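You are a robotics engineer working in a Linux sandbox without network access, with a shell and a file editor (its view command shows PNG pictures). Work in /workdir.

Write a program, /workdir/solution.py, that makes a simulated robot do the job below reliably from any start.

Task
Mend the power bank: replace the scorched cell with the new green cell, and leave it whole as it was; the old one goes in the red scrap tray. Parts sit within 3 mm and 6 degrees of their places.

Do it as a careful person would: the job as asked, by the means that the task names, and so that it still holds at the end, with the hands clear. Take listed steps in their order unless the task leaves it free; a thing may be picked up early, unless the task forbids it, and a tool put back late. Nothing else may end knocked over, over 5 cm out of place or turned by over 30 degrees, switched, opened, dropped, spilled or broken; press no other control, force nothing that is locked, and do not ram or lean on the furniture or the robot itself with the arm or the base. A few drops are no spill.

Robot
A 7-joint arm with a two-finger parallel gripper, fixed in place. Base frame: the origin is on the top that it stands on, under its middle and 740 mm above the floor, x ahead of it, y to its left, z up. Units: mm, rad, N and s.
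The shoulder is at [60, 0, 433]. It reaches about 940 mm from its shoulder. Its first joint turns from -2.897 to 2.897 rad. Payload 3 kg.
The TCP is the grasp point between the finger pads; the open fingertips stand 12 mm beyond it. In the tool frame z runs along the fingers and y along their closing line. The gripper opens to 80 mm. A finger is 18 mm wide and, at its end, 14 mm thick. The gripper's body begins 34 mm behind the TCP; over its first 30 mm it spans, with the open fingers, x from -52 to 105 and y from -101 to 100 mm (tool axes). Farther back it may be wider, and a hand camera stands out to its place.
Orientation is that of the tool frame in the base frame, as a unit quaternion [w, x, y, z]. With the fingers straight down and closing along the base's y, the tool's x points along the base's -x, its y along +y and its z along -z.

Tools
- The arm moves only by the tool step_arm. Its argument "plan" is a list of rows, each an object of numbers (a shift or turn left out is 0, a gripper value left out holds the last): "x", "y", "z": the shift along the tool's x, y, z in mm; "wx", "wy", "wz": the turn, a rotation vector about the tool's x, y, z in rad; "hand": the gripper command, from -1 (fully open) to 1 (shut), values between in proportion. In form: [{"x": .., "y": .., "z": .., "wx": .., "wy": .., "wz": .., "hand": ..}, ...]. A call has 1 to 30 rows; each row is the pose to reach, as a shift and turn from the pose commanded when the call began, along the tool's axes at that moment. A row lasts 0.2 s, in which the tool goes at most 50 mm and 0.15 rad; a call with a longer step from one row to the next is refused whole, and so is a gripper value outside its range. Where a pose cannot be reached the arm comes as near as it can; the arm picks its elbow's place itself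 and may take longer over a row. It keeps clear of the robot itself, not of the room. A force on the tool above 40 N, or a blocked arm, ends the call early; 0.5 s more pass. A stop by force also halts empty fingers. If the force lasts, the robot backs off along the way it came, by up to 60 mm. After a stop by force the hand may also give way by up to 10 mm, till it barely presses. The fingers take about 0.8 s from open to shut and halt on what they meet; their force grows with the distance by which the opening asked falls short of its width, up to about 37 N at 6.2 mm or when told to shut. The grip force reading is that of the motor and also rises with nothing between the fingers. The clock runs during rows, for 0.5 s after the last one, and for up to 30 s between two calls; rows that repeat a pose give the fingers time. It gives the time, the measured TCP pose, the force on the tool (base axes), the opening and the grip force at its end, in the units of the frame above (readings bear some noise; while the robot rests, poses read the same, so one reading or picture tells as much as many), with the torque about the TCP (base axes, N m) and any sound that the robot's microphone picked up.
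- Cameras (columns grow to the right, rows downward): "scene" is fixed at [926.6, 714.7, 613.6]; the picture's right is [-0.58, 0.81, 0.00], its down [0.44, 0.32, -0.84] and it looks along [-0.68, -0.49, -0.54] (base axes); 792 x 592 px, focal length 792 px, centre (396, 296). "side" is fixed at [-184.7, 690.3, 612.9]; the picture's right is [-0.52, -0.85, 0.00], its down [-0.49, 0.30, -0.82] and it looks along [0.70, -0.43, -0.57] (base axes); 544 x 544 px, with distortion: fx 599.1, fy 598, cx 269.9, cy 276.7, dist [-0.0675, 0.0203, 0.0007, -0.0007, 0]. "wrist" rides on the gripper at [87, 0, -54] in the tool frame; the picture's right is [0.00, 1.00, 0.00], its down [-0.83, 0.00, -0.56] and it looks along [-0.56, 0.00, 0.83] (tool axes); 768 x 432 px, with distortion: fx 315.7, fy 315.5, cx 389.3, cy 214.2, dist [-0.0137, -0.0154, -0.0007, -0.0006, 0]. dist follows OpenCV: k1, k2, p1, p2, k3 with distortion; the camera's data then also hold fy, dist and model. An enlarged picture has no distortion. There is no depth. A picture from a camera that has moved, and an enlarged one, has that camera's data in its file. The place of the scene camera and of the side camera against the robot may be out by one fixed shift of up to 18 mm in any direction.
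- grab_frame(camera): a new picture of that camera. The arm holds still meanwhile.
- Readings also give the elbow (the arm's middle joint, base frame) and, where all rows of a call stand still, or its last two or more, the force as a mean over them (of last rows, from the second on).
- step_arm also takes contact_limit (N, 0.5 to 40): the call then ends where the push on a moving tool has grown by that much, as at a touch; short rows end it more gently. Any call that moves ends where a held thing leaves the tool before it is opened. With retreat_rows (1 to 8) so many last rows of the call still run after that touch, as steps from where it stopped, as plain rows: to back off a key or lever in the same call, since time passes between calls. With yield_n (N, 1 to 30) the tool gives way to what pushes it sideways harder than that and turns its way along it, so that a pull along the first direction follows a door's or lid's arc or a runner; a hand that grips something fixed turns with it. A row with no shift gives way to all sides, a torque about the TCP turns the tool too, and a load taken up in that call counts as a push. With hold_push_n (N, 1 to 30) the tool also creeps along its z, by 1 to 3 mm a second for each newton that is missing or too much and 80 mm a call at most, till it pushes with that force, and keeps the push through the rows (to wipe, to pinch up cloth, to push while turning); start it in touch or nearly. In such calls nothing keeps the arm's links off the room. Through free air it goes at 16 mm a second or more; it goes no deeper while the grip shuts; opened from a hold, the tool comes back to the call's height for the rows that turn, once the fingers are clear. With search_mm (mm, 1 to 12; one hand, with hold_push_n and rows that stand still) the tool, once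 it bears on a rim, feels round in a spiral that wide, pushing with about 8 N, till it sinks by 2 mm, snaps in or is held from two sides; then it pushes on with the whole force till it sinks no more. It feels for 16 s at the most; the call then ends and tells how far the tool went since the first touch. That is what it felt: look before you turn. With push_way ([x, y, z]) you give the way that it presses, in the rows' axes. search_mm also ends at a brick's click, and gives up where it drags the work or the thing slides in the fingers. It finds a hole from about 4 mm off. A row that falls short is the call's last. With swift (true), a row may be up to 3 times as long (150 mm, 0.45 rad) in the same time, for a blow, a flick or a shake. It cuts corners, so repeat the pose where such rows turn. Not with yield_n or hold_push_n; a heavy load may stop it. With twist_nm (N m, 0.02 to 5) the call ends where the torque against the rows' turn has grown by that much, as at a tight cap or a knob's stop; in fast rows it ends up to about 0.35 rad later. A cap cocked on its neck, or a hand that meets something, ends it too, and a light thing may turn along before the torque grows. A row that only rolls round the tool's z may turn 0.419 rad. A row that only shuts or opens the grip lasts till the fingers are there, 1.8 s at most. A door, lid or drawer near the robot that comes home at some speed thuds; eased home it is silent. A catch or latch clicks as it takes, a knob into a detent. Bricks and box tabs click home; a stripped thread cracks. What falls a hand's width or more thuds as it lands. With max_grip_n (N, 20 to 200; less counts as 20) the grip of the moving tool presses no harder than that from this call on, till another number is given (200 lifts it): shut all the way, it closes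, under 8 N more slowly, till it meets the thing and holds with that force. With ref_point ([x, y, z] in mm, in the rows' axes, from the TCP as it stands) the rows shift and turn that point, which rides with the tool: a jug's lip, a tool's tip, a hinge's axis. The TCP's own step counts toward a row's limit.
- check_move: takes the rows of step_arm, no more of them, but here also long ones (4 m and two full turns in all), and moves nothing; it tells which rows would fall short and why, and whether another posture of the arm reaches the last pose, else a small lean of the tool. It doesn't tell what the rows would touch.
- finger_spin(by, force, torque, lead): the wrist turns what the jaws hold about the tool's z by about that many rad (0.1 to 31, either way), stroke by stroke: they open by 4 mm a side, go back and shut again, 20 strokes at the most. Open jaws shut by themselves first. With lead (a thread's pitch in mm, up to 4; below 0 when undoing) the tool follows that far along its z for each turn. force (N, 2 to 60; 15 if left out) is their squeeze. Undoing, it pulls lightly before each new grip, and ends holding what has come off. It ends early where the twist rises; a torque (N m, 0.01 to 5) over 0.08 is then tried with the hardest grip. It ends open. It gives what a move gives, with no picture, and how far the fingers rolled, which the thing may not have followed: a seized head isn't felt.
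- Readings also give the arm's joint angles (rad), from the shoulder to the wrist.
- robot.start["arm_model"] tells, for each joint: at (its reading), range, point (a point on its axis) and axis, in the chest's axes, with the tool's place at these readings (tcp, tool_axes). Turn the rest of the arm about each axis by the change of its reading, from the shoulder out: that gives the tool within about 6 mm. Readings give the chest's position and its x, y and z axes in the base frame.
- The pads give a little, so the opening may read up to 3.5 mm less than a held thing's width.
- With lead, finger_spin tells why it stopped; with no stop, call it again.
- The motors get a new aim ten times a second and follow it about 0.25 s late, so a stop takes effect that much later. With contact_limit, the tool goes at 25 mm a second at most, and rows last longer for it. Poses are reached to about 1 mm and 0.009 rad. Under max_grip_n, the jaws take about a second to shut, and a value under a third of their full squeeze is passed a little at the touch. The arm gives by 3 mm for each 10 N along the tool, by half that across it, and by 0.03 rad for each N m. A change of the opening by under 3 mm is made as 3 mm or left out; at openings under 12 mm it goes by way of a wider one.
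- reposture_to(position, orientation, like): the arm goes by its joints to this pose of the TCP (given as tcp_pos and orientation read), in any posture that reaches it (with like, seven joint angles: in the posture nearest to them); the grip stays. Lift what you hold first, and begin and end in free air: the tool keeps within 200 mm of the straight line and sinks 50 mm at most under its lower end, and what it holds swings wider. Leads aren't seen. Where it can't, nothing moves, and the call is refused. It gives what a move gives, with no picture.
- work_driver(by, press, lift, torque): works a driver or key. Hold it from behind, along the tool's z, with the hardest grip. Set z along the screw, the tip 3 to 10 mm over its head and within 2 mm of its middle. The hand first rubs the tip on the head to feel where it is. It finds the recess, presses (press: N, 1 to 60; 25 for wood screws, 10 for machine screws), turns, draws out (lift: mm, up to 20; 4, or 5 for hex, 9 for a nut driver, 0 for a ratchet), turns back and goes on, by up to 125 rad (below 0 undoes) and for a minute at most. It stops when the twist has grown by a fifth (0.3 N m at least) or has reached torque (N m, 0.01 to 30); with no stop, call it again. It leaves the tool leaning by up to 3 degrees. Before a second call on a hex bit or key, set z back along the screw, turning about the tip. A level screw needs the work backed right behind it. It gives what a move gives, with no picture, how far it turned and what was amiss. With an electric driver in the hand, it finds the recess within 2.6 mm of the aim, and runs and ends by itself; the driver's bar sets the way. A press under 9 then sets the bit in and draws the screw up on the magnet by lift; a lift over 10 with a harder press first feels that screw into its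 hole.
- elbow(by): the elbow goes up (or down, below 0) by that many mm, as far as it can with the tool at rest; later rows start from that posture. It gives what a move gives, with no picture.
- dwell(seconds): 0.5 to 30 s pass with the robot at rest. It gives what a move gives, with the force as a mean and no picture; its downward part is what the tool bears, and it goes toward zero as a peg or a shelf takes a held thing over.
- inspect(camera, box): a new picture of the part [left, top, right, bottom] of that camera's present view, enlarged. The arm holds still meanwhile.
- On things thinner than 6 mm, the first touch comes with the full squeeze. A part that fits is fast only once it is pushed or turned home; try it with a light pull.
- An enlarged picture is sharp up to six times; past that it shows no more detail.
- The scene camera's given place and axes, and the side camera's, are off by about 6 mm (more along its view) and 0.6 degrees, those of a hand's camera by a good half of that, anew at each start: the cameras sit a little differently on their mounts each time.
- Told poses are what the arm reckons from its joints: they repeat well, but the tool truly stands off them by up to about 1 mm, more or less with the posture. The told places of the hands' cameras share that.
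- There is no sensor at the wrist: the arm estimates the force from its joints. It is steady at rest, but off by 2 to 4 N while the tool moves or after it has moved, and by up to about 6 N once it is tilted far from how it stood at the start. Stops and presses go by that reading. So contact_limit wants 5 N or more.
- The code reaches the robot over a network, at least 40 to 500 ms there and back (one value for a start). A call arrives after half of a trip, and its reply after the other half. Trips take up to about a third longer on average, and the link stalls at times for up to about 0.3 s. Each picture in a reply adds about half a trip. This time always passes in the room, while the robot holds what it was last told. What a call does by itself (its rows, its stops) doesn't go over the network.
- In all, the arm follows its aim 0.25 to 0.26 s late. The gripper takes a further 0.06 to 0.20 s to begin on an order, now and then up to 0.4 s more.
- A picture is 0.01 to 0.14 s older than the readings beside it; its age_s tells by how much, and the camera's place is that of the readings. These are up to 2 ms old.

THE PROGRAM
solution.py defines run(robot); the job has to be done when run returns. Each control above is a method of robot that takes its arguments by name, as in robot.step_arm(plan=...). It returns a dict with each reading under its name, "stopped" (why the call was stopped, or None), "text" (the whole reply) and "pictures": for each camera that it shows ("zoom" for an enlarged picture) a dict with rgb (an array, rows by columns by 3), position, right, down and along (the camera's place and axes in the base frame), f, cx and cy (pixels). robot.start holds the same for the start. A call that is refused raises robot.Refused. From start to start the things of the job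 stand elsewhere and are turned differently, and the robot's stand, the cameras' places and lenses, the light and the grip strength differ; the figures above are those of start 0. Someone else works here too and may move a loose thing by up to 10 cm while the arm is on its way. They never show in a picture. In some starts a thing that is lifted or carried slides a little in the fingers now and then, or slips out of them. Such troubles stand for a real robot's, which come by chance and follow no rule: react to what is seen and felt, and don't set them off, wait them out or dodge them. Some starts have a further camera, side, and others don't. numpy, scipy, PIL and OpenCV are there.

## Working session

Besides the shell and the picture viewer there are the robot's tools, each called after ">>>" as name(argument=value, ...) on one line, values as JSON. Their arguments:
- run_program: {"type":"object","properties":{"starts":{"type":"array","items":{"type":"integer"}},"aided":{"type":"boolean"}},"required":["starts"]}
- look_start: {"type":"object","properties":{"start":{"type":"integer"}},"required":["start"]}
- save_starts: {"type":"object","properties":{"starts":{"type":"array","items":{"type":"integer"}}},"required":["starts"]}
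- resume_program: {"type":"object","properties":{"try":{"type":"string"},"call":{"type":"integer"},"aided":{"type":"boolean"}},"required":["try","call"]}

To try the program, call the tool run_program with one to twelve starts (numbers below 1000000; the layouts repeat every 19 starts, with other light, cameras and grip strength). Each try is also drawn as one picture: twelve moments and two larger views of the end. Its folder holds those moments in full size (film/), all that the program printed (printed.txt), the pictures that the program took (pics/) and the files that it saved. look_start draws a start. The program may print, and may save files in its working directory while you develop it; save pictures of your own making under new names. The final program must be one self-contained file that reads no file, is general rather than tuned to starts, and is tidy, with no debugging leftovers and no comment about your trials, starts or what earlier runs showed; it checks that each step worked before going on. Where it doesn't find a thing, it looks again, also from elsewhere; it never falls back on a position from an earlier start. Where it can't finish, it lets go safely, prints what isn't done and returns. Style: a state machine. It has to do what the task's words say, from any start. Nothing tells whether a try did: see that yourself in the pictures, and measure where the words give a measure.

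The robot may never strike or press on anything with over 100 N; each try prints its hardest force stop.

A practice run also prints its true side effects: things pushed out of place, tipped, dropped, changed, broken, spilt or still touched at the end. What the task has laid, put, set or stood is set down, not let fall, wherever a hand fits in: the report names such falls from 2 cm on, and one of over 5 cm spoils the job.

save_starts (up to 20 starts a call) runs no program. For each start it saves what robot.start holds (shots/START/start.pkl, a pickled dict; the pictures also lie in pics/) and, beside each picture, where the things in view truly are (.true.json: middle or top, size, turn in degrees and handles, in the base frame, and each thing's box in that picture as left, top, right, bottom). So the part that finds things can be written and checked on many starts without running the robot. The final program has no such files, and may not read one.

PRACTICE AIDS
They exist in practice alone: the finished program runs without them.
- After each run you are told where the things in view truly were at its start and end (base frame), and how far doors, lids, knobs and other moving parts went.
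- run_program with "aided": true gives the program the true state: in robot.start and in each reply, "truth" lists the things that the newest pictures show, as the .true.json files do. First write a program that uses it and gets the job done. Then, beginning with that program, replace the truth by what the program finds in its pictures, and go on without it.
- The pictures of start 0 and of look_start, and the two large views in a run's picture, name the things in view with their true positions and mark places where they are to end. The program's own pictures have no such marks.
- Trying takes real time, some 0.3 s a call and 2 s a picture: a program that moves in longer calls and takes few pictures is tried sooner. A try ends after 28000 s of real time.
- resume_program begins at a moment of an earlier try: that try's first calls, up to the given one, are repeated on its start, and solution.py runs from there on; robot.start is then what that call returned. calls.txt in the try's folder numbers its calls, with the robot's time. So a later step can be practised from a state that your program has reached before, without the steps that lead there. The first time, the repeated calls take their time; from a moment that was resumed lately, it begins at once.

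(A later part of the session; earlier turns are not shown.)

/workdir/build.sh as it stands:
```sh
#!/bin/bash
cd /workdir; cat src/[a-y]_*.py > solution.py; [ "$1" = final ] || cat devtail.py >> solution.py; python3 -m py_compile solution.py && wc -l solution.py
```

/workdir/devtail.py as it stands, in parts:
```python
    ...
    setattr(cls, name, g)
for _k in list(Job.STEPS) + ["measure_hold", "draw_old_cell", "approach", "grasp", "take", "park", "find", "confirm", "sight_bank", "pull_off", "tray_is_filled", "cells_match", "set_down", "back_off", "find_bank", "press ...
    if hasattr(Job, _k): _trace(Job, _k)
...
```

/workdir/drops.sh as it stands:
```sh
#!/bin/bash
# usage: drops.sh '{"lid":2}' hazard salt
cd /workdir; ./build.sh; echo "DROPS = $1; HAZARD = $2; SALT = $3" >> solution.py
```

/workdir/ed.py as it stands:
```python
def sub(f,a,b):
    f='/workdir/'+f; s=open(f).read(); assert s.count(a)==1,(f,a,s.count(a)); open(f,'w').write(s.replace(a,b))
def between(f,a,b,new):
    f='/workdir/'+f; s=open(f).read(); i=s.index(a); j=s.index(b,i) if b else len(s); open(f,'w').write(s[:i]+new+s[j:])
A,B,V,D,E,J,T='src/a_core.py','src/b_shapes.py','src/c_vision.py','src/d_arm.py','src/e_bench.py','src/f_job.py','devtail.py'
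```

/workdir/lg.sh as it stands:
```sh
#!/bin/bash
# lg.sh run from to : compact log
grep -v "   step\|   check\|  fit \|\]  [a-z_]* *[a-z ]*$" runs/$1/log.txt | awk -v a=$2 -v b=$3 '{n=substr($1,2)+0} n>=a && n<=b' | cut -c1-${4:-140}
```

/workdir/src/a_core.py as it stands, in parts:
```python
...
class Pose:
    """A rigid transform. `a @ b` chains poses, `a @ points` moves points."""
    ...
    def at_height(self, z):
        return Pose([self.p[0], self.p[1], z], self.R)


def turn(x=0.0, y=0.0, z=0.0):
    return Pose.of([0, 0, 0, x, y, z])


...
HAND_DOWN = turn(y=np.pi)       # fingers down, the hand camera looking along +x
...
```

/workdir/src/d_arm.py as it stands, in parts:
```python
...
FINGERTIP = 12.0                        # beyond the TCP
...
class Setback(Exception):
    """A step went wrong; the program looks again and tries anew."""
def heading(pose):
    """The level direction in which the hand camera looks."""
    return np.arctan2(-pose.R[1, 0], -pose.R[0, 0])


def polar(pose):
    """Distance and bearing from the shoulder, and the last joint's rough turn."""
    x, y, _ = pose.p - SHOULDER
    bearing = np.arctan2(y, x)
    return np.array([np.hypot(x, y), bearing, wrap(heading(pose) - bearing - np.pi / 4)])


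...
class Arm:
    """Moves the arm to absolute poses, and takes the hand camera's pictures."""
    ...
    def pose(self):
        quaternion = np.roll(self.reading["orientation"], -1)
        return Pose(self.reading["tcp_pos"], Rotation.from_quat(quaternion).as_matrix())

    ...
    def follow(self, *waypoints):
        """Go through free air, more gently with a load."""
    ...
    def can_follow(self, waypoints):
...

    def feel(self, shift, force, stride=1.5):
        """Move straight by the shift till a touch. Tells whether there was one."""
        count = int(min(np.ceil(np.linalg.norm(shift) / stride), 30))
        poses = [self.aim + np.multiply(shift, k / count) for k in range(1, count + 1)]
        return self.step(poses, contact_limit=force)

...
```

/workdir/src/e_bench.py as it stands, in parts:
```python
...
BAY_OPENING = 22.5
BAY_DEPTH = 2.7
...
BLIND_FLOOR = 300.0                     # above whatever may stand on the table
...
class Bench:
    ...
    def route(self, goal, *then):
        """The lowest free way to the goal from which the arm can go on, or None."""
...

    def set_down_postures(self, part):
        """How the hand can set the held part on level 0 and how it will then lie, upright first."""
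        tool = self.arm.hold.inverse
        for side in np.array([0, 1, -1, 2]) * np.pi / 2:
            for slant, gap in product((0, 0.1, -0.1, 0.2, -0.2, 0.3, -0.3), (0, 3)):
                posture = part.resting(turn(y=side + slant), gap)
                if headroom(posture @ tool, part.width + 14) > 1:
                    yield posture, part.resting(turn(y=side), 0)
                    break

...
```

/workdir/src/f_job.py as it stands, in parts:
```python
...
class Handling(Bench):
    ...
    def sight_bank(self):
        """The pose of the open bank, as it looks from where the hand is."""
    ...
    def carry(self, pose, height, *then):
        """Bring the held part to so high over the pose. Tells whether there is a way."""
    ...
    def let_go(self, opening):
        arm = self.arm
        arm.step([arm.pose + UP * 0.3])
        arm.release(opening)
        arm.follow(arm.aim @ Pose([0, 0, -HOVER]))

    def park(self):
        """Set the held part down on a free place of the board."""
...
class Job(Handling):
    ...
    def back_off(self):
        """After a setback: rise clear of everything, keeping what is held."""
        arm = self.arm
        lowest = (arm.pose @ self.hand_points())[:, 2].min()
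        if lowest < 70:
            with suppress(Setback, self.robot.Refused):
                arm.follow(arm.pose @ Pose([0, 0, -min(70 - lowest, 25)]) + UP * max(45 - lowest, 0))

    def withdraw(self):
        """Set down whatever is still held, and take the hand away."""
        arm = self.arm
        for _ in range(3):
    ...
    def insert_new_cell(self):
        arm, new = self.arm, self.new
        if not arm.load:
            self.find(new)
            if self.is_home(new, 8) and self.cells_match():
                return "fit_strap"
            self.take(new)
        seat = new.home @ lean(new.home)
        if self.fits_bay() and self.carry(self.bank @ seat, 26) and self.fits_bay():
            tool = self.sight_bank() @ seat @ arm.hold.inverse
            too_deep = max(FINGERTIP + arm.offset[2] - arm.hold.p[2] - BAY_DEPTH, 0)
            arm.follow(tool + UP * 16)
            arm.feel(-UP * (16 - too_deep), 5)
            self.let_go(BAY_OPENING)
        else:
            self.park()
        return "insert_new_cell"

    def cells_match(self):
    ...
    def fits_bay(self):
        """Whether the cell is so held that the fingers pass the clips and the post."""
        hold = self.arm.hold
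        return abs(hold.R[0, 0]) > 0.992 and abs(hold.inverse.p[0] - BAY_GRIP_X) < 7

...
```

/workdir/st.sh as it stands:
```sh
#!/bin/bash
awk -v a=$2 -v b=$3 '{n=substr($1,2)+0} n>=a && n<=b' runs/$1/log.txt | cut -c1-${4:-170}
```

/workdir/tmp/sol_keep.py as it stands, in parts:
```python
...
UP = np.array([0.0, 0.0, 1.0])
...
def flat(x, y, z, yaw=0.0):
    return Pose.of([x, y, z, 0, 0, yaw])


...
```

```bash
cd /workdir && grep "Q \[" runs/027_start16/log.txt | python3 -c "
import sys,re
for l in sys.stdin:
    m=re.search(r'\[(\d+)\].* t \S+ (\[.*?\]).* Q (\[.*?\]) E (\[.*?\]) S (\S+)',l)
    if m and 115<int(m[1])<182: print(m[1],m[2],m[3],m[4],m[5])
"; for s in 8 15; do echo; grep "Q \[" runs/027_start$s/log.txt | python3 -c "
import sys,re
for l in sys.stdin:
    m=re.search(r'\[(\d+)\].* t \S+ (\[.*?\]).* Q (\[.*?\]) E (\[.*?\]) S (\S+)',l)
    if m and 117<int(m[1])<145: print(m[1],m[2],m[3],m[4],m[5])
"; done; sed -n 130,152p runs/027_start16/calls.txt | cut -c1-120
```

```text
117 [415.8, 29.2, 105.0] [0.499, 0.475, -0.457, 2.499, 0.862, 0.789, 0.038] [261.8, 69.1, 679.9] 0.00
120 [284.7, -29.5, 81.6] [0.367, 0.449, -0.426, 2.789, 1.026, 0.604, -0.316] [263.1, 41.0, 685.1] 0.00
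123 [268.4, -16.1, 69.9] [0.124, 0.478, 0.068, 2.824, 1.606, 0.106, -2.435] [276.2, 32.9, 675.8] 0.00
125 [268.4, -16.1, 69.9] [0.124, 0.478, 0.068, 2.824, 1.606, 0.106, -2.433] [276.2, 32.9, 675.8] 0.85
126 [264.1, -13.0, 40.7] [0.15, 0.614, 0.038, 2.721, 1.859, 0.127, -2.693] [306.1, 40.0, 644.0] 0.85
127 [261.0, -10.9, 25.4] [0.197, 0.679, 0.0, 2.677, 1.957, 0.159, -2.78] [317.0, 51.9, 626.9] 1.06
128 [260.9, -11.0, 25.5] [0.197, 0.677, 0.0, 2.679, 1.955, 0.159, -2.78] [317.0, 51.1, 626.9] 1.17
129 [260.9, -11.0, 25.5] [0.197, 0.679, 0.0, 2.679, 1.957, 0.159, -2.78] [317.0, 51.1, 626.9] 1.18
130 [260.9, -11.0, 25.5] [0.197, 0.679, 0.0, 2.677, 1.957, 0.159, -2.78] [317.0, 52.2, 627.0] 1.18
131 [260.9, -11.0, 37.1] [0.176, 0.63, 0.023, 2.712, 1.902, 0.141, -2.726] [309.0, 45.8, 640.0] 1.16
132 [260.9, -11.1, 62.8] [0.127, 0.513, 0.077, 2.801, 1.737, 0.11, -2.553] [284.1, 35.0, 667.9] 1.16
135 [441.9, -98.0, 86.7] [-0.255, 0.768, 0.284, 2.114, 2.236, -0.571, -1.925] [333.1, -46.9, 605.0] 1.16
136 [458.9, -111.6, 85.9] [0.056, 0.84, -0.154, 1.901, 2.854, -0.572, -2.382] [349.9, 4.0, 582.9] 0.00
137 [459.4, -109.9, 92.4] [0.061, 0.82, -0.154, 1.915, 2.848, -0.572, -2.372] [346.8, 5.1, 589.2] 0.00
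143 [510.4, -68.2, 63.6] [-0.243, 0.873, 0.154, 1.808, 2.876, -0.482, -2.264] [348.9, -58.9, 574.2] 0.00
145 [510.2, -67.2, 64.4] [-0.241, 0.869, 0.154, 1.812, 2.876, -0.482, -2.262] [348.0, -58.0, 575.2] 0.00
146 [510.0, -67.4, 32.8] [-0.321, 0.956, 0.284, 1.794, 2.595, -0.469, -2.012] [356.1, -74.1, 551.1] 0.00
147 [510.0, -67.3, 25.8] [-0.349, 0.981, 0.328, 1.796, 2.503, -0.475, -1.934] [357.1, -79.9, 544.1] 0.00
148 [509.9, -67.3, 25.8] [-0.349, 0.981, 0.328, 1.796, 2.503, -0.475, -1.934] [357.1, -79.9, 544.1] 0.00
149 [509.9, -67.3, 25.7] [-0.349, 0.981, 0.328, 1.796, 2.503, -0.475, -1.934] [357.1, -79.9, 544.1] 0.00
150 [510.5, -66.5, 71.0] [-0.401, 0.88, 0.389, 1.857, 2.513, -0.531, -1.943] [341.0, -85.0, 576.2] 0.00
180 [510.6, -68.3, 96.8] [-0.457, 0.829, 0.44, 1.883, 2.529, -0.564, -1.97] [330.0, -93.0, 591.8] 0.00

118 [322.9, 365.0, 105.1] [0.401, 0.593, 0.414, 2.276, 0.197, 0.679, 0.613] [267.9, 123.9, 653.0] 0.00
121 [284.1, 210.4, 90.0] [0.197, 0.45, 0.389, 2.665, 0.23, 0.494, 0.356] [256.0, 70.9, 683.9] 0.00
124 [264.2, 212.7, 74.9] [0.771, 0.476, -0.119, 2.651, -1.862, 0.117, -0.014] [222.9, 145.0, 676.0] 0.00
125 [253.0, 213.5, 67.5] [0.764, 0.586, -0.099, 2.482, -2.499, -0.094, -0.686] [241.0, 162.0, 651.0] 0.00
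127 [253.1, 213.5, 67.6] [0.763, 0.586, -0.098, 2.482, -2.499, -0.093, -0.684] [241.0, 162.0, 651.0] 0.00
128 [253.1, 212.9, 40.7] [0.688, 0.67, -0.03, 2.443, -2.51, -0.033, -0.693] [263.0, 163.8, 629.0] 0.00
129 [253.3, 212.5, 22.9] [0.646, 0.728, 0.005, 2.416, -2.522, 0.003, -0.695] [276.8, 164.2, 614.0] 0.00
130 [253.3, 212.6, 23.1] [0.646, 0.728, 0.005, 2.416, -2.522, 0.003, -0.695] [276.8, 164.2, 614.0] 0.00
131 [253.2, 212.8, 23.3] [0.66, 0.731, -0.007, 2.409, -2.513, -0.012, -0.7] [276.0, 166.1, 613.0] 0.00
132 [253.3, 212.7, 23.3] [0.661, 0.73, -0.007, 2.409, -2.513, -0.012, -0.7] [275.0, 166.9, 612.9] 0.00
133 [253.2, 213.5, 35.4] [0.684, 0.691, -0.03, 2.429, -2.501, -0.035, -0.703] [267.2, 166.0, 623.9] 0.00
134 [253.2, 213.2, 61.5] [0.764, 0.614, -0.105, 2.464, -2.475, -0.103, -0.714] [245.9, 166.0, 644.1] 0.00
137 [350.5, 262.1, 84.5] [0.291, 0.562, 0.202, 2.45, -1.916, 0.082, 0.204] [282.0, 83.9, 658.0] 0.00
138 [471.0, 293.8, 84.8] [0.328, 0.675, 0.326, 2.133, -0.906, 0.709, 1.133] [296.1, 109.0, 630.9] 0.00
139 [489.1, 297.3, 78.7] [0.346, 0.738, 0.314, 2.018, -0.764, 0.808, 1.255] [306.1, 116.2, 614.0] 0.00
142 [486.0, 298.6, 68.6] [0.358, 0.761, 0.305, 2.011, -0.775, 0.796, 1.269] [308.9, 118.9, 608.1] 0.00
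143 [486.6, 299.0, 53.4] [0.37, 0.799, 0.29, 1.988, -0.789, 0.78, 1.281] [314.0, 123.7, 596.9] 0.00
144 [486.5, 298.9, 53.4] [0.37, 0.799, 0.29, 1.988, -0.789, 0.78, 1.281] [314.0, 123.7, 596.9] 0.00

118 [280.5, 242.3, 80.2] [0.035, 0.565, 0.552, 2.613, -0.042, 0.463, 0.621] [287.0, 51.1, 662.0] 0.00
121 [254.5, 239.3, 69.7] [0.515, 0.531, 0.105, 2.618, -1.782, 0.096, -0.086] [256.1, 121.0, 664.1] 0.00
122 [253.0, 239.7, 68.4] [0.536, 0.546, 0.068, 2.604, -1.805, 0.04, -0.304] [259.1, 125.0, 660.0] 0.00
124 [252.5, 239.7, 68.4] [0.536, 0.546, 0.07, 2.604, -1.808, 0.04, -0.298] [259.1, 125.0, 660.0] 0.00
125 [251.9, 241.1, 41.6] [0.457, 0.658, 0.147, 2.524, -1.986, 0.093, -0.14] [285.8, 124.9, 633.0] 0.00
126 [251.4, 240.9, 23.5] [0.421, 0.726, 0.182, 2.482, -2.053, 0.131, -0.089] [300.8, 124.0, 615.9] 0.00
127 [251.4, 240.9, 23.5] [0.438, 0.723, 0.169, 2.484, -2.026, 0.129, -0.106] [299.0, 126.9, 616.0] 0.00
128 [251.4, 240.8, 23.6] [0.438, 0.721, 0.169, 2.485, -2.026, 0.129, -0.106] [297.9, 126.9, 616.9] 0.00
129 [251.4, 240.9, 23.6] [0.438, 0.721, 0.169, 2.485, -2.026, 0.129, -0.106] [297.9, 126.9, 616.9] 0.00
130 [251.2, 240.8, 35.3] [0.456, 0.677, 0.152, 2.513, -1.984, 0.108, -0.14] [288.9, 127.0, 627.9] 0.00
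131 [251.2, 240.9, 60.3] [0.511, 0.579, 0.098, 2.581, -1.854, 0.059, -0.253] [266.9, 124.9, 651.9] 0.00
134 [388.5, 288.6, 84.0] [0.473, 0.548, 0.148, 2.41, -1.353, 0.284, 0.869] [263.0, 118.0, 660.0] 0.00
135 [487.0, 296.2, 76.5] [0.483, 0.709, 0.176, 2.053, -0.714, 0.724, 1.239] [290.0, 137.0, 620.0] 0.00
138 [488.8, 297.5, 66.1] [0.49, 0.738, 0.169, 2.032, -0.721, 0.716, 1.246] [294.0, 141.0, 612.1] 0.00
139 [488.2, 297.8, 54.3] [0.497, 0.768, 0.159, 2.016, -0.73, 0.703, 1.257] [297.9, 143.9, 604.0] 0.00
140 [488.2, 297.7, 54.3] [0.497, 0.768, 0.159, 2.016, -0.73, 0.703, 1.257] [297.9, 143.9, 604.0] 0.00
141 [488.2, 297.8, 54.5] [0.497, 0.768, 0.159, 2.016, -0.73, 0.703, 1.257] [297.9, 143.9, 604.0] 0.00
142 [486.4, 314.6, 96.4] [0.497, 0.679, 0.199, 2.032, -0.672, 0.775, 1.222] [282.0, 139.0, 628.1] 0.00
144 [526.1, 296.3, 121.9] [0.056, 0.819, 0.483, 1.792, -0.147, 1.063, 0.567] [338.1, 53.9, 596.0] 0.00
130 134.9 s step_arm
131 137.1 s step_arm
132 138.2 s step_arm
133 138.3 s inspect
134 138.6 s check_move
135 143.4 s step_arm
136 144.6 s step_arm
137 146.3 s step_arm
138 146.4 s check_move
139 146.5 s check_move
140 147.3 s check_move
141 147.4 s check_move
142 147.5 s check_move
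143 150.3 s step_arm
144 150.4 s inspect
145 151.5 s step_arm
146 153.5 s step_arm
147 155.6 s step_arm
148 156.4 s step_arm
149 157.3 s step_arm
150 158.5 s step_arm
151 158.7 s check_move
152 158.7 s check_move
```

```bash
cd /workdir && cat src/a_core.py src/b_shapes.py src/c_vision.py src/d_arm.py > solution.py && cat >> solution.py <<'EOF'

def run(robot):
    print(robot.start.keys())
    r = robot.step_arm(plan=[{"z": 0}])
    st = dict(r); st["pictures"] = {"wrist": robot.grab_frame(camera="wrist")["pictures"]["wrist"]}
    class R:
        start = st; Refused = robot.Refused
        def __getattr__(s, n): return getattr(robot, n)
    arm = Arm(R())
    radius, bearing, tw = polar(arm.aim)
    print(arm.reading["joint angles"], radius, bearing, tw)
    axis = turn(z=bearing).R[:, 1]
    for lean in (0, 0.3, 0.5, 0.7, 0.9):
        out = []
        for h in (120, 160, 200, 250, 300):
            goal = Pose(arm.aim.at_height(h).p, turn(*(-lean * axis)).R @ arm.aim.R)
            out.append(arm.can_follow([goal]))
        print(lean, out, goal.R[:, 2].round(2))
    goal = Pose(arm.aim.at_height(250).p, turn(*(-0.6 * axis)).R @ arm.aim.R)
    try: arm.follow(goal)
    except Setback as e: print(e)
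    print(arm.reading["tcp_pos"], arm.reading["joint angles"])
    goal = Pose(arm.aim.at_height(300).p, (turn(z=bearing) @ HAND_DOWN).R)
    q = np.roll(Rotation.from_matrix(goal.R).as_quat(), 1)
    r = robot.reposture_to(position=goal.p.tolist(), orientation=q.tolist(), like=[float(bearing), 0.3, 0, 2.1, 0, 0.8, -0.785])
    print(r["text"])
EOF
```

```text
(no output)
```

>>> resume_program(try="027_start16", call=150)

```text
start 16: the program ran to its end; ended at 168 s after 29 calls; force stops 0; side effects: none; picture: runs/028_start16/film.png
truly, at the start (base frame, mm): green cell middle [262.0, -6.0, 15.0], turned -122.0 degrees; power bank lid middle [463.0, -138.0, 49.0], turned 135.0 degrees; red scrap tray top [392.0, 53.0, 10.0], turned 135.0 degrees; clamped power bank middle [463.0, -138.0, 29.0], turned 135.0 degrees; scrap tray middle [392.0, 53.0, 19.0], turned 135.0 degrees; blue job board middle [453.0, -148.0, 9.0], turned 135.0 degrees; power bank leaflet middle [232.0, -331.0, 133.0], turned 136.0 degrees
truly, at the end (base frame, mm): green cell middle [463.0, -161.0, 45.0], turned 135.0 degrees; green cell middle [514.0, -71.0, 15.0], turned 135.0 degrees; cell strap middle [370.0, -79.0, 14.0], turned 135.0 degrees; power bank lid middle [599.0, -240.0, 20.0], turned 135.0 degrees; scorched cell middle [391.0, 51.0, 19.0], turned 135.0 degrees; red scrap tray top [392.0, 53.0, 10.0], turned 135.0 degrees; clamped power bank middle [463.0, -138.0, 29.0], turned 135.0 degrees; blue job board middle [453.0, -149.0, 9.0], turned 135.0 degrees; scrap tray middle [392.0, 53.0, 19.0], turned 135.0 degrees; power bank leaflet middle [232.0, -331.0, 133.0], turned 136.0 degrees
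dict_keys(['stopped', 'text', 'time_s', 'tcp_pos', 'orientation', 'contact_force', 'torque', 'grip_width', 'grasp_force', 'joint angles', 'elbow', "joints allow a turn about the tool's z of", 'chest position', 'chest axes', 'pictures', 'arm_model'])
[-0.401, 0.88, 0.389, 1.857, 2.513, -0.531, -1.943] 455.15467700552085 -0.14618487321810544 -1.42509913085124
0 [True, False, False, False, False] [ 0. -0. -1.]
0.3 [True, True, True, True, True] [ 0.29 -0.05 -0.96]
0.5 [True, True, True, True, True] [ 0.47 -0.07 -0.88]
0.7 [True, True, True, True, False] [ 0.64 -0.1  -0.76]
0.9 [False, False, True, True, True] [ 0.77 -0.12 -0.62]
[510.0, -67.6, 250.2] [0.445, 0.141, -0.506, 2.419, 2.803, 0.0, -2.051]
time_s: 168.3
tcp_pos: [510.2, -67.3, 299.7]
orientation: [-0.001, 0.075, 0.997, -0.002]
contact_force: [1.6, 1.6, 1.8]
torque: [-0.13, 0.25, -0.13]
grip_width: 30.8
grasp_force: 0.0
joint angles: [-0.689, -0.075, 0.546, 2.525, 0.054, 0.682, -0.037]
elbow: [123.0, 3.0, 753.1]
chest position: [-0.1, 0.0, 433.1]
chest axes: [[1.0, 0.0, 0.0], [0.0, 1.0, 0.0], [0.0, 0.0, 1.0]]
```

```bash
cd /workdir && python3 - <<'EOF'
exec(open('ed.py').read())
sub(D,'''    def feel(self, shift''','''    def reposture(self, pose):
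        """Go to the pose by the joints, ending with the elbow up and the forearm unturned."""
        quaternion = np.roll(Rotation.from_matrix(pose.R).as_quat(), 1)
        joints = [float(polar(pose)[1]), 0.3, 0.0, 2.1, 0.0, 0.8, -0.8]
        self.reading = self.robot.reposture_to(
            position=pose.p.tolist(), orientation=quaternion.tolist(), like=joints)
        self.aim = self.pose

    def feel(self, shift''')
sub(E,'''    def set_down_postures(''','''    def unwind(self):
        """If the forearm has rolled over, the arm reaches little: turn it back, high up."""
        arm = self.arm
        if self.board is None or abs(arm.reading["joint angles"][4]) < 2:
            return
        spot = self.board @ [0, 60, BLIND_FLOOR]
        outward = flat(*spot, polar(Pose(spot))[1])
        hand = turn(z=heading(arm.aim) - polar(arm.aim)[1]) @ HAND_DOWN
        for slant in (0.5, 0.3, 0.7):
            way = self.route(outward @ turn(y=-slant) @ hand)
            if way:
                arm.follow(*way)
                return arm.reposture(outward @ hand)

    def set_down_postures(''')
sub(J,'''        if lowest < 70:
            with suppress(Setback, self.robot.Refused):
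                arm.follow(arm.pose @ Pose([0, 0, -min(70 - lowest, 25)]) + UP * max(45 - lowest, 0))
''','''        with suppress(Setback, self.robot.Refused):
            if lowest < 70:
                arm.follow(arm.pose @ Pose([0, 0, -min(70 - lowest, 25)]) + UP * max(45 - lowest, 0))
        with suppress(Setback, self.robot.Refused):
            self.unwind()
''')
sub(J,'''        if self.fits_bay() and self.carry(self.bank @ seat, 26) and self.fits_bay():
            tool = self.sight_bank() @ seat @ arm.hold.inverse
            too_deep = max(FINGERTIP + arm.offset[2] - arm.hold.p[2] - BAY_DEPTH, 0)
            arm.follow(tool + UP * 16)
            arm.feel(-UP * (16 - too_deep), 5)
            self.let_go(BAY_OPENING)
        else:
            self.park()
        return "insert_new_cell"
''','''        if not (self.fits_bay() and self.carry(self.bank @ seat, 26) and self.fits_bay()):
            self.park()
            raise Setback("the new cell has to be gripped anew")
        tool = self.sight_bank() @ seat @ arm.hold.inverse
        too_deep = max(FINGERTIP + arm.offset[2] - arm.hold.p[2] - BAY_DEPTH, 0)
        arm.follow(tool + UP * 16)
        arm.feel(-UP * (16 - too_deep), 5)
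        self.let_go(BAY_OPENING)
        return "insert_new_cell"
''')
sub(T,'"carry", "drag"]','"carry", "unwind"]')
EOF
./build.sh; for r in 027_start*; do :; done; for s in 1 3 4 6 7 8 9 12 15 16 17 18; do echo -n "$s: "; grep -c "INSERT_NEW" runs/027_start$s/log.txt; done | tr '\n' ' '
```

```text
1716 solution.py
1: 2 3: 3 4: 3 6: 3 7: 2 8: 2 9: 3 12: 3 15: 2 16: 14 17: 2 18: 2 
```

>>> run_program(starts=[16,35], aided=true)

```text
start 16: the program ran to its end; ended at 268 s after 248 calls; force stops 0; side effects: none; picture: runs/029_start16/film.png
truly, at the start (base frame, mm): green cell middle [262.0, -6.0, 15.0], turned -122.0 degrees; power bank lid middle [463.0, -138.0, 49.0], turned 135.0 degrees; red scrap tray top [392.0, 53.0, 10.0], turned 135.0 degrees; clamped power bank middle [463.0, -138.0, 29.0], turned 135.0 degrees; scrap tray middle [392.0, 53.0, 19.0], turned 135.0 degrees; blue job board middle [453.0, -148.0, 9.0], turned 135.0 degrees; power bank leaflet middle [232.0, -331.0, 133.0], turned 136.0 degrees
truly, at the end (base frame, mm): green cell middle [486.0, -138.0, 45.0], turned 135.0 degrees; power bank lid middle [463.0, -138.0, 49.0], turned 135.0 degrees; scorched cell middle [391.0, 51.0, 19.0], turned 135.0 degrees; red scrap tray top [392.0, 53.0, 10.0], turned 135.0 degrees; clamped power bank middle [463.0, -138.0, 29.0], turned 135.0 degrees; blue job board middle [453.0, -149.0, 9.0], turned 135.0 degrees; scrap tray middle [392.0, 53.0, 19.0], turned 135.0 degrees; power bank leaflet middle [232.0, -331.0, 133.0], turned 136.0 degrees
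While putting in the new cell: a pose is out of reach.
While putting in the new cell: the new cell has to be gripped anew.
The power bank is mended and the scorched cell is in the scrap tray.

start 35: the program ran to its end; ended at 238 s after 212 calls; force stops 0; side effects: none; picture: runs/029_start35/film.png
truly, at the start (base frame, mm): green cell middle [262.0, -6.0, 15.0], turned -122.0 degrees; power bank lid middle [463.0, -138.0, 49.0], turned 135.0 degrees; red scrap tray top [392.0, 53.0, 10.0], turned 135.0 degrees; power bank leaflet middle [232.0, -331.0, 133.0], turned 136.0 degrees; clamped power bank middle [463.0, -138.0, 29.0], turned 135.0 degrees; blue job board middle [453.0, -148.0, 9.0], turned 135.0 degrees
truly, at the end (base frame, mm): green cell middle [485.0, -138.0, 45.0], turned 135.0 degrees; power bank lid middle [463.0, -138.0, 49.0], turned 135.0 degrees; scorched cell middle [392.0, 51.0, 19.0], turned 135.0 degrees; red scrap tray top [392.0, 53.0, 10.0], turned 135.0 degrees; clamped power bank middle [463.0, -138.0, 29.0], turned 135.0 degrees; blue job board middle [453.0, -148.0, 9.0], turned 135.0 degrees; scrap tray middle [392.0, 53.0, 19.0], turned 135.0 degrees; power bank leaflet middle [232.0, -331.0, 133.0], turned 136.0 degrees
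The power bank is mended and the scorched cell is in the scrap tray.
```

```bash
cd /workdir && for s in 16 35; do grep "Q \[\|unwind\|SETB" runs/029_start$s/log.txt | python3 -c "
import sys,re
for l in sys.stdin:
    m=re.search(r'\[(\d+)\].* t \S+ (\[.*?\]).* Q (\[.*?\]) E (\[.*?\]) S (\S+)',l)
    if m and 128<int(m[1])<150: print(m[1],m[2],m[3],m[4],m[5])
    elif not m: print(l.strip())
"; echo; done; ./lg.sh 029_start16 130 180
```

```text
129 [260.7, -11.4, 37.0] [0.161, 0.632, 0.033, 2.707, 1.929, 0.133, -2.758] [309.8, 43.1, 639.1] 1.21
130 [260.9, -11.4, 62.8] [0.075, 0.518, 0.119, 2.794, 1.765, 0.086, -2.594] [287.1, 27.0, 667.0] 1.21
133 [441.4, -97.8, 86.2] [-0.239, 0.771, 0.271, 2.107, 2.25, -0.572, -1.937] [333.9, -43.9, 604.0] 1.21
134 [458.2, -111.1, 85.8] [0.061, 0.84, -0.157, 1.904, 2.855, -0.571, -2.379] [350.0, 5.1, 582.7] 0.00
[134] SETBACK a pose is out of reach
135 [458.7, -109.9, 92.7] [0.058, 0.817, -0.152, 1.916, 2.85, -0.571, -2.377] [345.9, 4.1, 590.0] 0.00
[135]  unwind
137 [505.6, -96.5, 300.5] [-0.641, 0.084, 0.499, 2.3, 2.876, -0.276, -2.555] [163.1, -28.0, 742.0] 0.00
142 [506.0, -40.5, 63.7] [-0.305, 0.871, 0.332, 1.874, 2.576, -0.487, -1.15] [347.0, -61.9, 577.0] 0.00
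144 [506.6, -39.1, 63.6] [-0.302, 0.873, 0.332, 1.873, 2.576, -0.489, -1.148] [347.0, -61.1, 576.9] 0.00
145 [505.8, -38.9, 32.5] [-0.276, 0.944, 0.305, 1.836, 2.545, -0.452, -1.119] [357.1, -58.0, 554.8] 0.00
146 [506.8, -39.1, 25.8] [-0.272, 0.96, 0.302, 1.824, 2.536, -0.447, -1.112] [360.0, -57.8, 550.1] 0.00
147 [506.8, -39.2, 25.8] [-0.272, 0.96, 0.302, 1.824, 2.536, -0.447, -1.112] [360.0, -57.8, 550.1] 0.00
148 [506.8, -39.2, 25.8] [-0.272, 0.962, 0.302, 1.824, 2.536, -0.447, -1.112] [359.9, -58.2, 549.1] 0.00
149 [506.1, -39.3, 71.2] [-0.325, 0.857, 0.361, 1.888, 2.546, -0.503, -1.122] [343.8, -65.0, 582.0] 0.00
[149] SETBACK the new cell has to be gripped anew
[150]  unwind

129 [261.8, -13.0, 37.1] [-0.681, 0.693, 0.138, 2.697, -1.929, 0.093, 0.368] [272.9, -158.0, 624.0] 1.12
130 [262.0, -12.3, 62.1] [-0.597, 0.578, 0.065, 2.782, -1.756, 0.03, 0.215] [262.9, -130.9, 653.1] 1.13
133 [442.2, -98.0, 85.9] [-0.545, 0.497, 0.223, 2.506, -1.166, 0.396, 1.196] [259.0, -99.0, 671.9] 1.13
134 [485.6, -132.0, 79.8] [-0.515, 0.597, 0.241, 2.295, -0.862, 0.644, 1.281] [282.2, -102.8, 649.0] 0.00
137 [483.5, -131.6, 70.2] [-0.504, 0.62, 0.225, 2.29, -0.887, 0.627, 1.295] [287.1, -103.9, 644.0] 0.00
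138 [483.8, -131.6, 54.9] [-0.511, 0.668, 0.227, 2.264, -0.927, 0.62, 1.33] [295.0, -110.1, 631.0] 0.00
139 [483.8, -131.6, 55.0] [-0.511, 0.667, 0.227, 2.264, -0.927, 0.62, 1.33] [295.0, -110.1, 631.0] 0.00
140 [483.8, -131.6, 55.0] [-0.511, 0.667, 0.227, 2.264, -0.927, 0.62, 1.33] [295.0, -110.1, 631.0] 0.00
141 [495.8, -119.2, 96.8] [-0.522, 0.564, 0.288, 2.293, -0.827, 0.686, 1.265] [276.0, -96.9, 658.0] 0.00
143 [510.9, -162.8, 122.0] [-0.998, 0.705, 0.585, 2.075, -0.25, 0.955, 0.536] [238.0, -190.9, 629.0] 0.00
146 [494.7, -146.4, 101.3] [-0.721, 0.531, 0.281, 2.435, -0.641, 0.239, 0.93] [247.0, -133.0, 666.0] 0.00
149 [404.5, -95.9, 74.9] [-1.047, 0.651, 0.574, 2.457, -0.337, 0.639, 0.611] [222.1, -190.9, 642.1] 0.00

[131]    TRUTH {'green cell': ([262.0, -6.0, 52.0], -122.0, 0)}
[131]   hold [-4.62 -0.25 11.9 ] [0.   0.07 0.03]
[134] SETBACK a pose is out of reach
[138] INSERT_NEW_CELL
[140]   carry -> False [16.0, 15.55, 44.4, -22.0, 0.0, 0.0]
[143]    TRUTH {'green cell': ([506.0, -45.0, 53.0], 90.0, 11)}
[143]   hold [-6.04 -0.71 11.81] [0.   0.09 0.17]
[143]   carry -> True [-36.0, 96.0, 15.22, 0.0, 0.0, -45.0]
[149] SETBACK the new cell has to be gripped anew
[153] INSERT_NEW_CELL
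[156]    TRUTH {'green cell': ([507.0, -44.0, 15.0], 90.0, 13)}
[156]   found new cell [-35.12, 97.16, 15.22, 0.0, 0.0, -44.86]
[158]   grip [-4.    0.    7.    0.    3.14  0.  ] [17. 32.  0.]
[168]    TRUTH {'green cell': ([507.0, -44.0, 52.0], 90.0, 13)}
[168]   hold [-3.79 -0.71  8.96] [ 0.   -0.25 -0.11]
[171]    TRUTH {'green cell': ([485.0, -138.0, 71.0], 135.0, 36)}
[171]   hold [-2.34 -0.62  8.96] [0.   0.09 0.15]
[171]   carry -> True [16.0, 15.55, 44.4, -22.0, 0.0, 0.0]
[177] INSERT_NEW_CELL
[180]    TRUTH {'green cell': ([486.0, -138.0, 45.0], 135.0, 30)}
[180]   found new cell [16.44, 15.57, 44.4, 0.0, 0.0, 0.01]
```

```bash
cd /workdir && sed -n 134,154p runs/029_start16/calls.txt | cut -c1-200
```

```text
134 144.9 s step_arm
135 146.7 s step_arm
136 146.8 s check_move
137 150.1 s step_arm
138 150.3 s check_move
139 150.4 s check_move
140 151.2 s check_move
141 155.2 s step_arm
142 155.3 s inspect
143 156.5 s step_arm
144 158.4 s step_arm
145 160.7 s step_arm
146 161.5 s step_arm
147 162.5 s step_arm
148 163.7 s step_arm
149 164.7 s step_arm
150 164.8 s check_move
151 166.7 s step_arm
152 170.9 s reposture_to
153 171.1 s check_move
154 173.1 s step_arm
```

```bash
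cd /workdir && cat src/a_core.py > solution.py && cat >> solution.py <<'EOF'

def run(robot):
    p = robot.start["tcp_pos"]
    b = np.arctan2(p[1], p[0] - 60)
    R = Rotation.from_quat(np.roll(robot.start["orientation"], -1)).as_matrix()
    R2 = (turn(z=b) @ turn(y=0.5) @ turn(z=-b)).R @ R
    print(R2.round(2), robot.start["joint angles"])
    for RR in (R2, R, (turn(z=b) @ HAND_DOWN).R):
        q = np.roll(Rotation.from_matrix(RR).as_quat(), 1)
        try:
            r = robot.reposture_to(position=list(p), orientation=q.tolist(), like=[float(b), 0.3, 0, 2.1, 0, 0.8, -0.8])
            print(r["text"]); break
        except robot.Refused as e: print("refused", e)
EOF
```

```text
(no output)
```

>>> resume_program(try="029_start16", call=137)

```text
start 16: the program ran to its end; ended at 150 s after 3 calls; force stops 0; side effects: pb cell b is still touched; picture: runs/030_start16/film.png
truly, at the start (base frame, mm): green cell middle [262.0, -6.0, 15.0], turned -122.0 degrees; power bank lid middle [463.0, -138.0, 49.0], turned 135.0 degrees; red scrap tray top [392.0, 53.0, 10.0], turned 135.0 degrees; clamped power bank middle [463.0, -138.0, 29.0], turned 135.0 degrees; scrap tray middle [392.0, 53.0, 19.0], turned 135.0 degrees; blue job board middle [453.0, -148.0, 9.0], turned 135.0 degrees; power bank leaflet middle [232.0, -331.0, 133.0], turned 136.0 degrees
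truly, at the end (base frame, mm): green cell middle [463.0, -160.0, 45.0], turned 135.0 degrees; green cell middle [515.0, -100.0, 293.0], turned 149.0 degrees; cell strap middle [379.0, -70.0, 14.0], turned 135.0 degrees; power bank lid middle [599.0, -240.0, 20.0], turned 135.0 degrees; scorched cell middle [391.0, 51.0, 19.0], turned 135.0 degrees; red scrap tray top [392.0, 53.0, 10.0], turned 135.0 degrees; clamped power bank middle [463.0, -138.0, 29.0], turned 135.0 degrees; blue job board middle [453.0, -149.0, 9.0], turned 135.0 degrees; scrap tray middle [392.0, 53.0, 19.0], turned 135.0 degrees; power bank leaflet middle [232.0, -331.0, 133.0], turned 136.0 degrees
[[-0.88  0.48 -0.  ]
 [ 0.48  0.88 -0.  ]
 [ 0.   -0.   -1.  ]] [-0.641, 0.084, 0.499, 2.3, 2.876, -0.276, -2.555]
refused it found no way there; nothing moved
refused it found no way there; nothing moved
refused it found no way there; nothing moved
```

```bash
cd /workdir && ./st.sh 029_start16 150 153 330; cat src/a_core.py > solution.py && cat >> solution.py <<'EOF'

def run(robot):
    p = np.array(robot.start["tcp_pos"])
    b = np.arctan2(p[1], p[0] - 60)
    R = Rotation.from_quat(np.roll(robot.start["orientation"], -1)).as_matrix()
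    R2 = (turn(z=b) @ turn(y=0.5) @ turn(z=-b)).R @ R
    for like in ([float(b), 0.3, 0, 2.1, 0, 0.8, -0.8], None):
      for dz in (50, 100, 200):
        for RR in (R2, R, (turn(z=b) @ HAND_DOWN).R):
            q = np.roll(Rotation.from_matrix(RR).as_quat(), 1)
            try:
                r = robot.reposture_to(position=list(p + UP * dz), orientation=q.tolist(), **({"like": like} if like else {}))
                print(like, dz, r["text"]); return
            except robot.Refused as e: print("refused", dz, e)
EOF
```

```text
[150]    step 2  t 164.7 [506.0, -39.2, 82.2] F [-0.7, 2.1, 0.8] T [-0.15, 0.14, -0.15] w 30.8  Q [-0.339, 0.833, 0.377, 1.902, 2.552, -0.517, -1.126] E [339.1, -66.1, 589.0] S 0.00
[150]  unwind
[152]    step 7  t 166.7 [505.6, -96.8, 299.8] F [2.5, 2.6, 0.1] T [-0.23, 0.44, -0.35] w 30.8  Q [-0.785, 0.098, 0.661, 2.302, 2.796, -0.286, -1.276] E [163.1, -32.1, 741.0] S 0.00
[153] INSERT_NEW_CELL
[153]  find new cell
[153]  study new cell
```

>>> resume_program(try="029_start16", call=137)

```text
start 16: the program ran to its end; ended at 152 s after 18 calls; force stops 0; side effects: pb cell b is still touched; picture: runs/031_start16/film.png
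truly, at the start (base frame, mm): green cell middle [262.0, -6.0, 15.0], turned -122.0 degrees; power bank lid middle [463.0, -138.0, 49.0], turned 135.0 degrees; red scrap tray top [392.0, 53.0, 10.0], turned 135.0 degrees; clamped power bank middle [463.0, -138.0, 29.0], turned 135.0 degrees; scrap tray middle [392.0, 53.0, 19.0], turned 135.0 degrees; blue job board middle [453.0, -148.0, 9.0], turned 135.0 degrees; power bank leaflet middle [232.0, -331.0, 133.0], turned 136.0 degrees
truly, at the end (base frame, mm): green cell middle [463.0, -160.0, 45.0], turned 135.0 degrees; green cell middle [515.0, -100.0, 293.0], turned 149.0 degrees; cell strap middle [379.0, -70.0, 14.0], turned 135.0 degrees; power bank lid middle [599.0, -240.0, 20.0], turned 135.0 degrees; scorched cell middle [391.0, 51.0, 19.0], turned 135.0 degrees; red scrap tray top [392.0, 53.0, 10.0], turned 135.0 degrees; clamped power bank middle [463.0, -138.0, 29.0], turned 135.0 degrees; blue job board middle [453.0, -149.0, 9.0], turned 135.0 degrees; scrap tray middle [392.0, 53.0, 19.0], turned 135.0 degrees; power bank leaflet middle [232.0, -331.0, 133.0], turned 136.0 degrees
refused 50 it found no way there; nothing moved
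refused 50 it found no way there; nothing moved
refused 50 it found no way there; nothing moved
refused 100 it found no way there; nothing moved
refused 100 it found no way there; nothing moved
refused 100 it found no way there; nothing moved
refused 200 it found no way there; nothing moved
refused 200 it found no way there; nothing moved
refused 200 it found no way there; nothing moved
refused 50 it found no way there; nothing moved
refused 50 it found no way there; nothing moved
refused 50 it found no way there; nothing moved
refused 100 it found no way there; nothing moved
refused 100 it found no way there; nothing moved
refused 100 it found no way there; nothing moved
refused 200 it found no way there; nothing moved
refused 200 it found no way there; nothing moved
refused 200 it found no way there; nothing moved
```

```bash
cd /workdir && cat src/a_core.py > solution.py && cat >> solution.py <<'EOF'

def run(robot):
    print(robot.start["arm_model"])
    p = np.array(robot.start["tcp_pos"])
    b = np.arctan2(p[1], p[0] - 60)
    for by in (-20, -20, -20):
        r = robot.elbow(by=by)
        print(r["joint angles"], r["elbow"])
        q = np.roll(Rotation.from_matrix((turn(z=b) @ HAND_DOWN).R).as_quat(), 1)
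        try:
            r = robot.reposture_to(position=list(p), orientation=q.tolist(), like=[float(b), 0.3, 0, 2.1, 0, 0.8, -0.8])
            print(r["text"]); return
        except robot.Refused as e: print("refused", e)
EOF
```

```text
(no output)
```

>>> resume_program(try="029_start16", call=137)

```text
start 16: the program ran to its end; ended at 155 s after 6 calls; force stops 0; side effects: pb cell b is still touched; picture: runs/032_start16/film.png
truly, at the start (base frame, mm): green cell middle [262.0, -6.0, 15.0], turned -122.0 degrees; power bank lid middle [463.0, -138.0, 49.0], turned 135.0 degrees; red scrap tray top [392.0, 53.0, 10.0], turned 135.0 degrees; clamped power bank middle [463.0, -138.0, 29.0], turned 135.0 degrees; scrap tray middle [392.0, 53.0, 19.0], turned 135.0 degrees; blue job board middle [453.0, -148.0, 9.0], turned 135.0 degrees; power bank leaflet middle [232.0, -331.0, 133.0], turned 136.0 degrees
truly, at the end (base frame, mm): green cell middle [463.0, -160.0, 45.0], turned 135.0 degrees; green cell middle [514.0, -100.0, 293.0], turned 149.0 degrees; cell strap middle [379.0, -70.0, 14.0], turned 135.0 degrees; power bank lid middle [599.0, -240.0, 20.0], turned 135.0 degrees; scorched cell middle [391.0, 51.0, 19.0], turned 135.0 degrees; red scrap tray top [392.0, 53.0, 10.0], turned 135.0 degrees; clamped power bank middle [463.0, -138.0, 29.0], turned 135.0 degrees; blue job board middle [453.0, -149.0, 9.0], turned 135.0 degrees; scrap tray middle [392.0, 53.0, 19.0], turned 135.0 degrees; power bank leaflet middle [232.0, -331.0, 133.0], turned 136.0 degrees
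{'at': [0.69342, -0.06615, -0.79011, 2.64225, -0.09041, 0.54838, -0.01868], 'range': [[-2.86234, 2.86234], [-1.72788, 1.72788], [-2.86234, 2.86234], [0.10472, 3.03687], [-2.86234, 2.86234], [-0.57596, 3.12414], [-3.64774, 2.07694]], 'point': [[60.0, 0.0, 0.0], [60.0, 0.0, 0.0], [43.9, -13.4, 315.3], [125.9, -21.4, 319.2], [395.9, -33.8, 34.2], [395.9, -33.8, 34.2], [483.8, -35.4, -72.9]], 'axis': [[0.0, 0.0, 1.0], [-0.6392, 0.769, 0.0], [-0.0508, -0.0423, 0.9978], [0.0953, 0.9943, 0.047], [0.5207, -0.0095, -0.8537], [0.0183, 0.9998, 0.0], [-0.0006, 0.0, -1.0]], 'slides': [False, False, False, False, False, False, False], 'tcp': [483.7, -35.4, -172.9], 'tool_axes': [[-1.0, -0.0003, 0.0006], [-0.0003, 1.0, 0.0], [-0.0006, 0.0, -1.0]]}
[-1.499, 0.415, 1.583, 2.498, 1.751, -0.515, -1.436] [150.9, -120.0, 723.2]
refused it found no way there; nothing moved
[-1.501, 0.471, 1.593, 2.503, 1.703, -0.565, -1.414] [152.0, -136.0, 714.8]
refused it found no way there; nothing moved
[-1.501, 0.471, 1.593, 2.503, 1.705, -0.564, -1.414] [152.0, -136.0, 714.8]
refused it found no way there; nothing moved
```

```bash
cd /workdir && python3 - <<'EOF'
exec(open('ed.py').read())
sub(E,'''        arm = self.arm
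        if self.board is None or abs(arm.reading["joint angles"][4]) < 2:
            return
''','''        arm = self.arm
        roll, bend = arm.reading["joint angles"][4:6]
        if arm.load or self.board is None or abs(roll) < 1.5 or bend > 0:
            return
''')
EOF
./drops.sh '{"scorched cell":1,"new cell":1}' 0.2 7
```

```text
1717 solution.py
```

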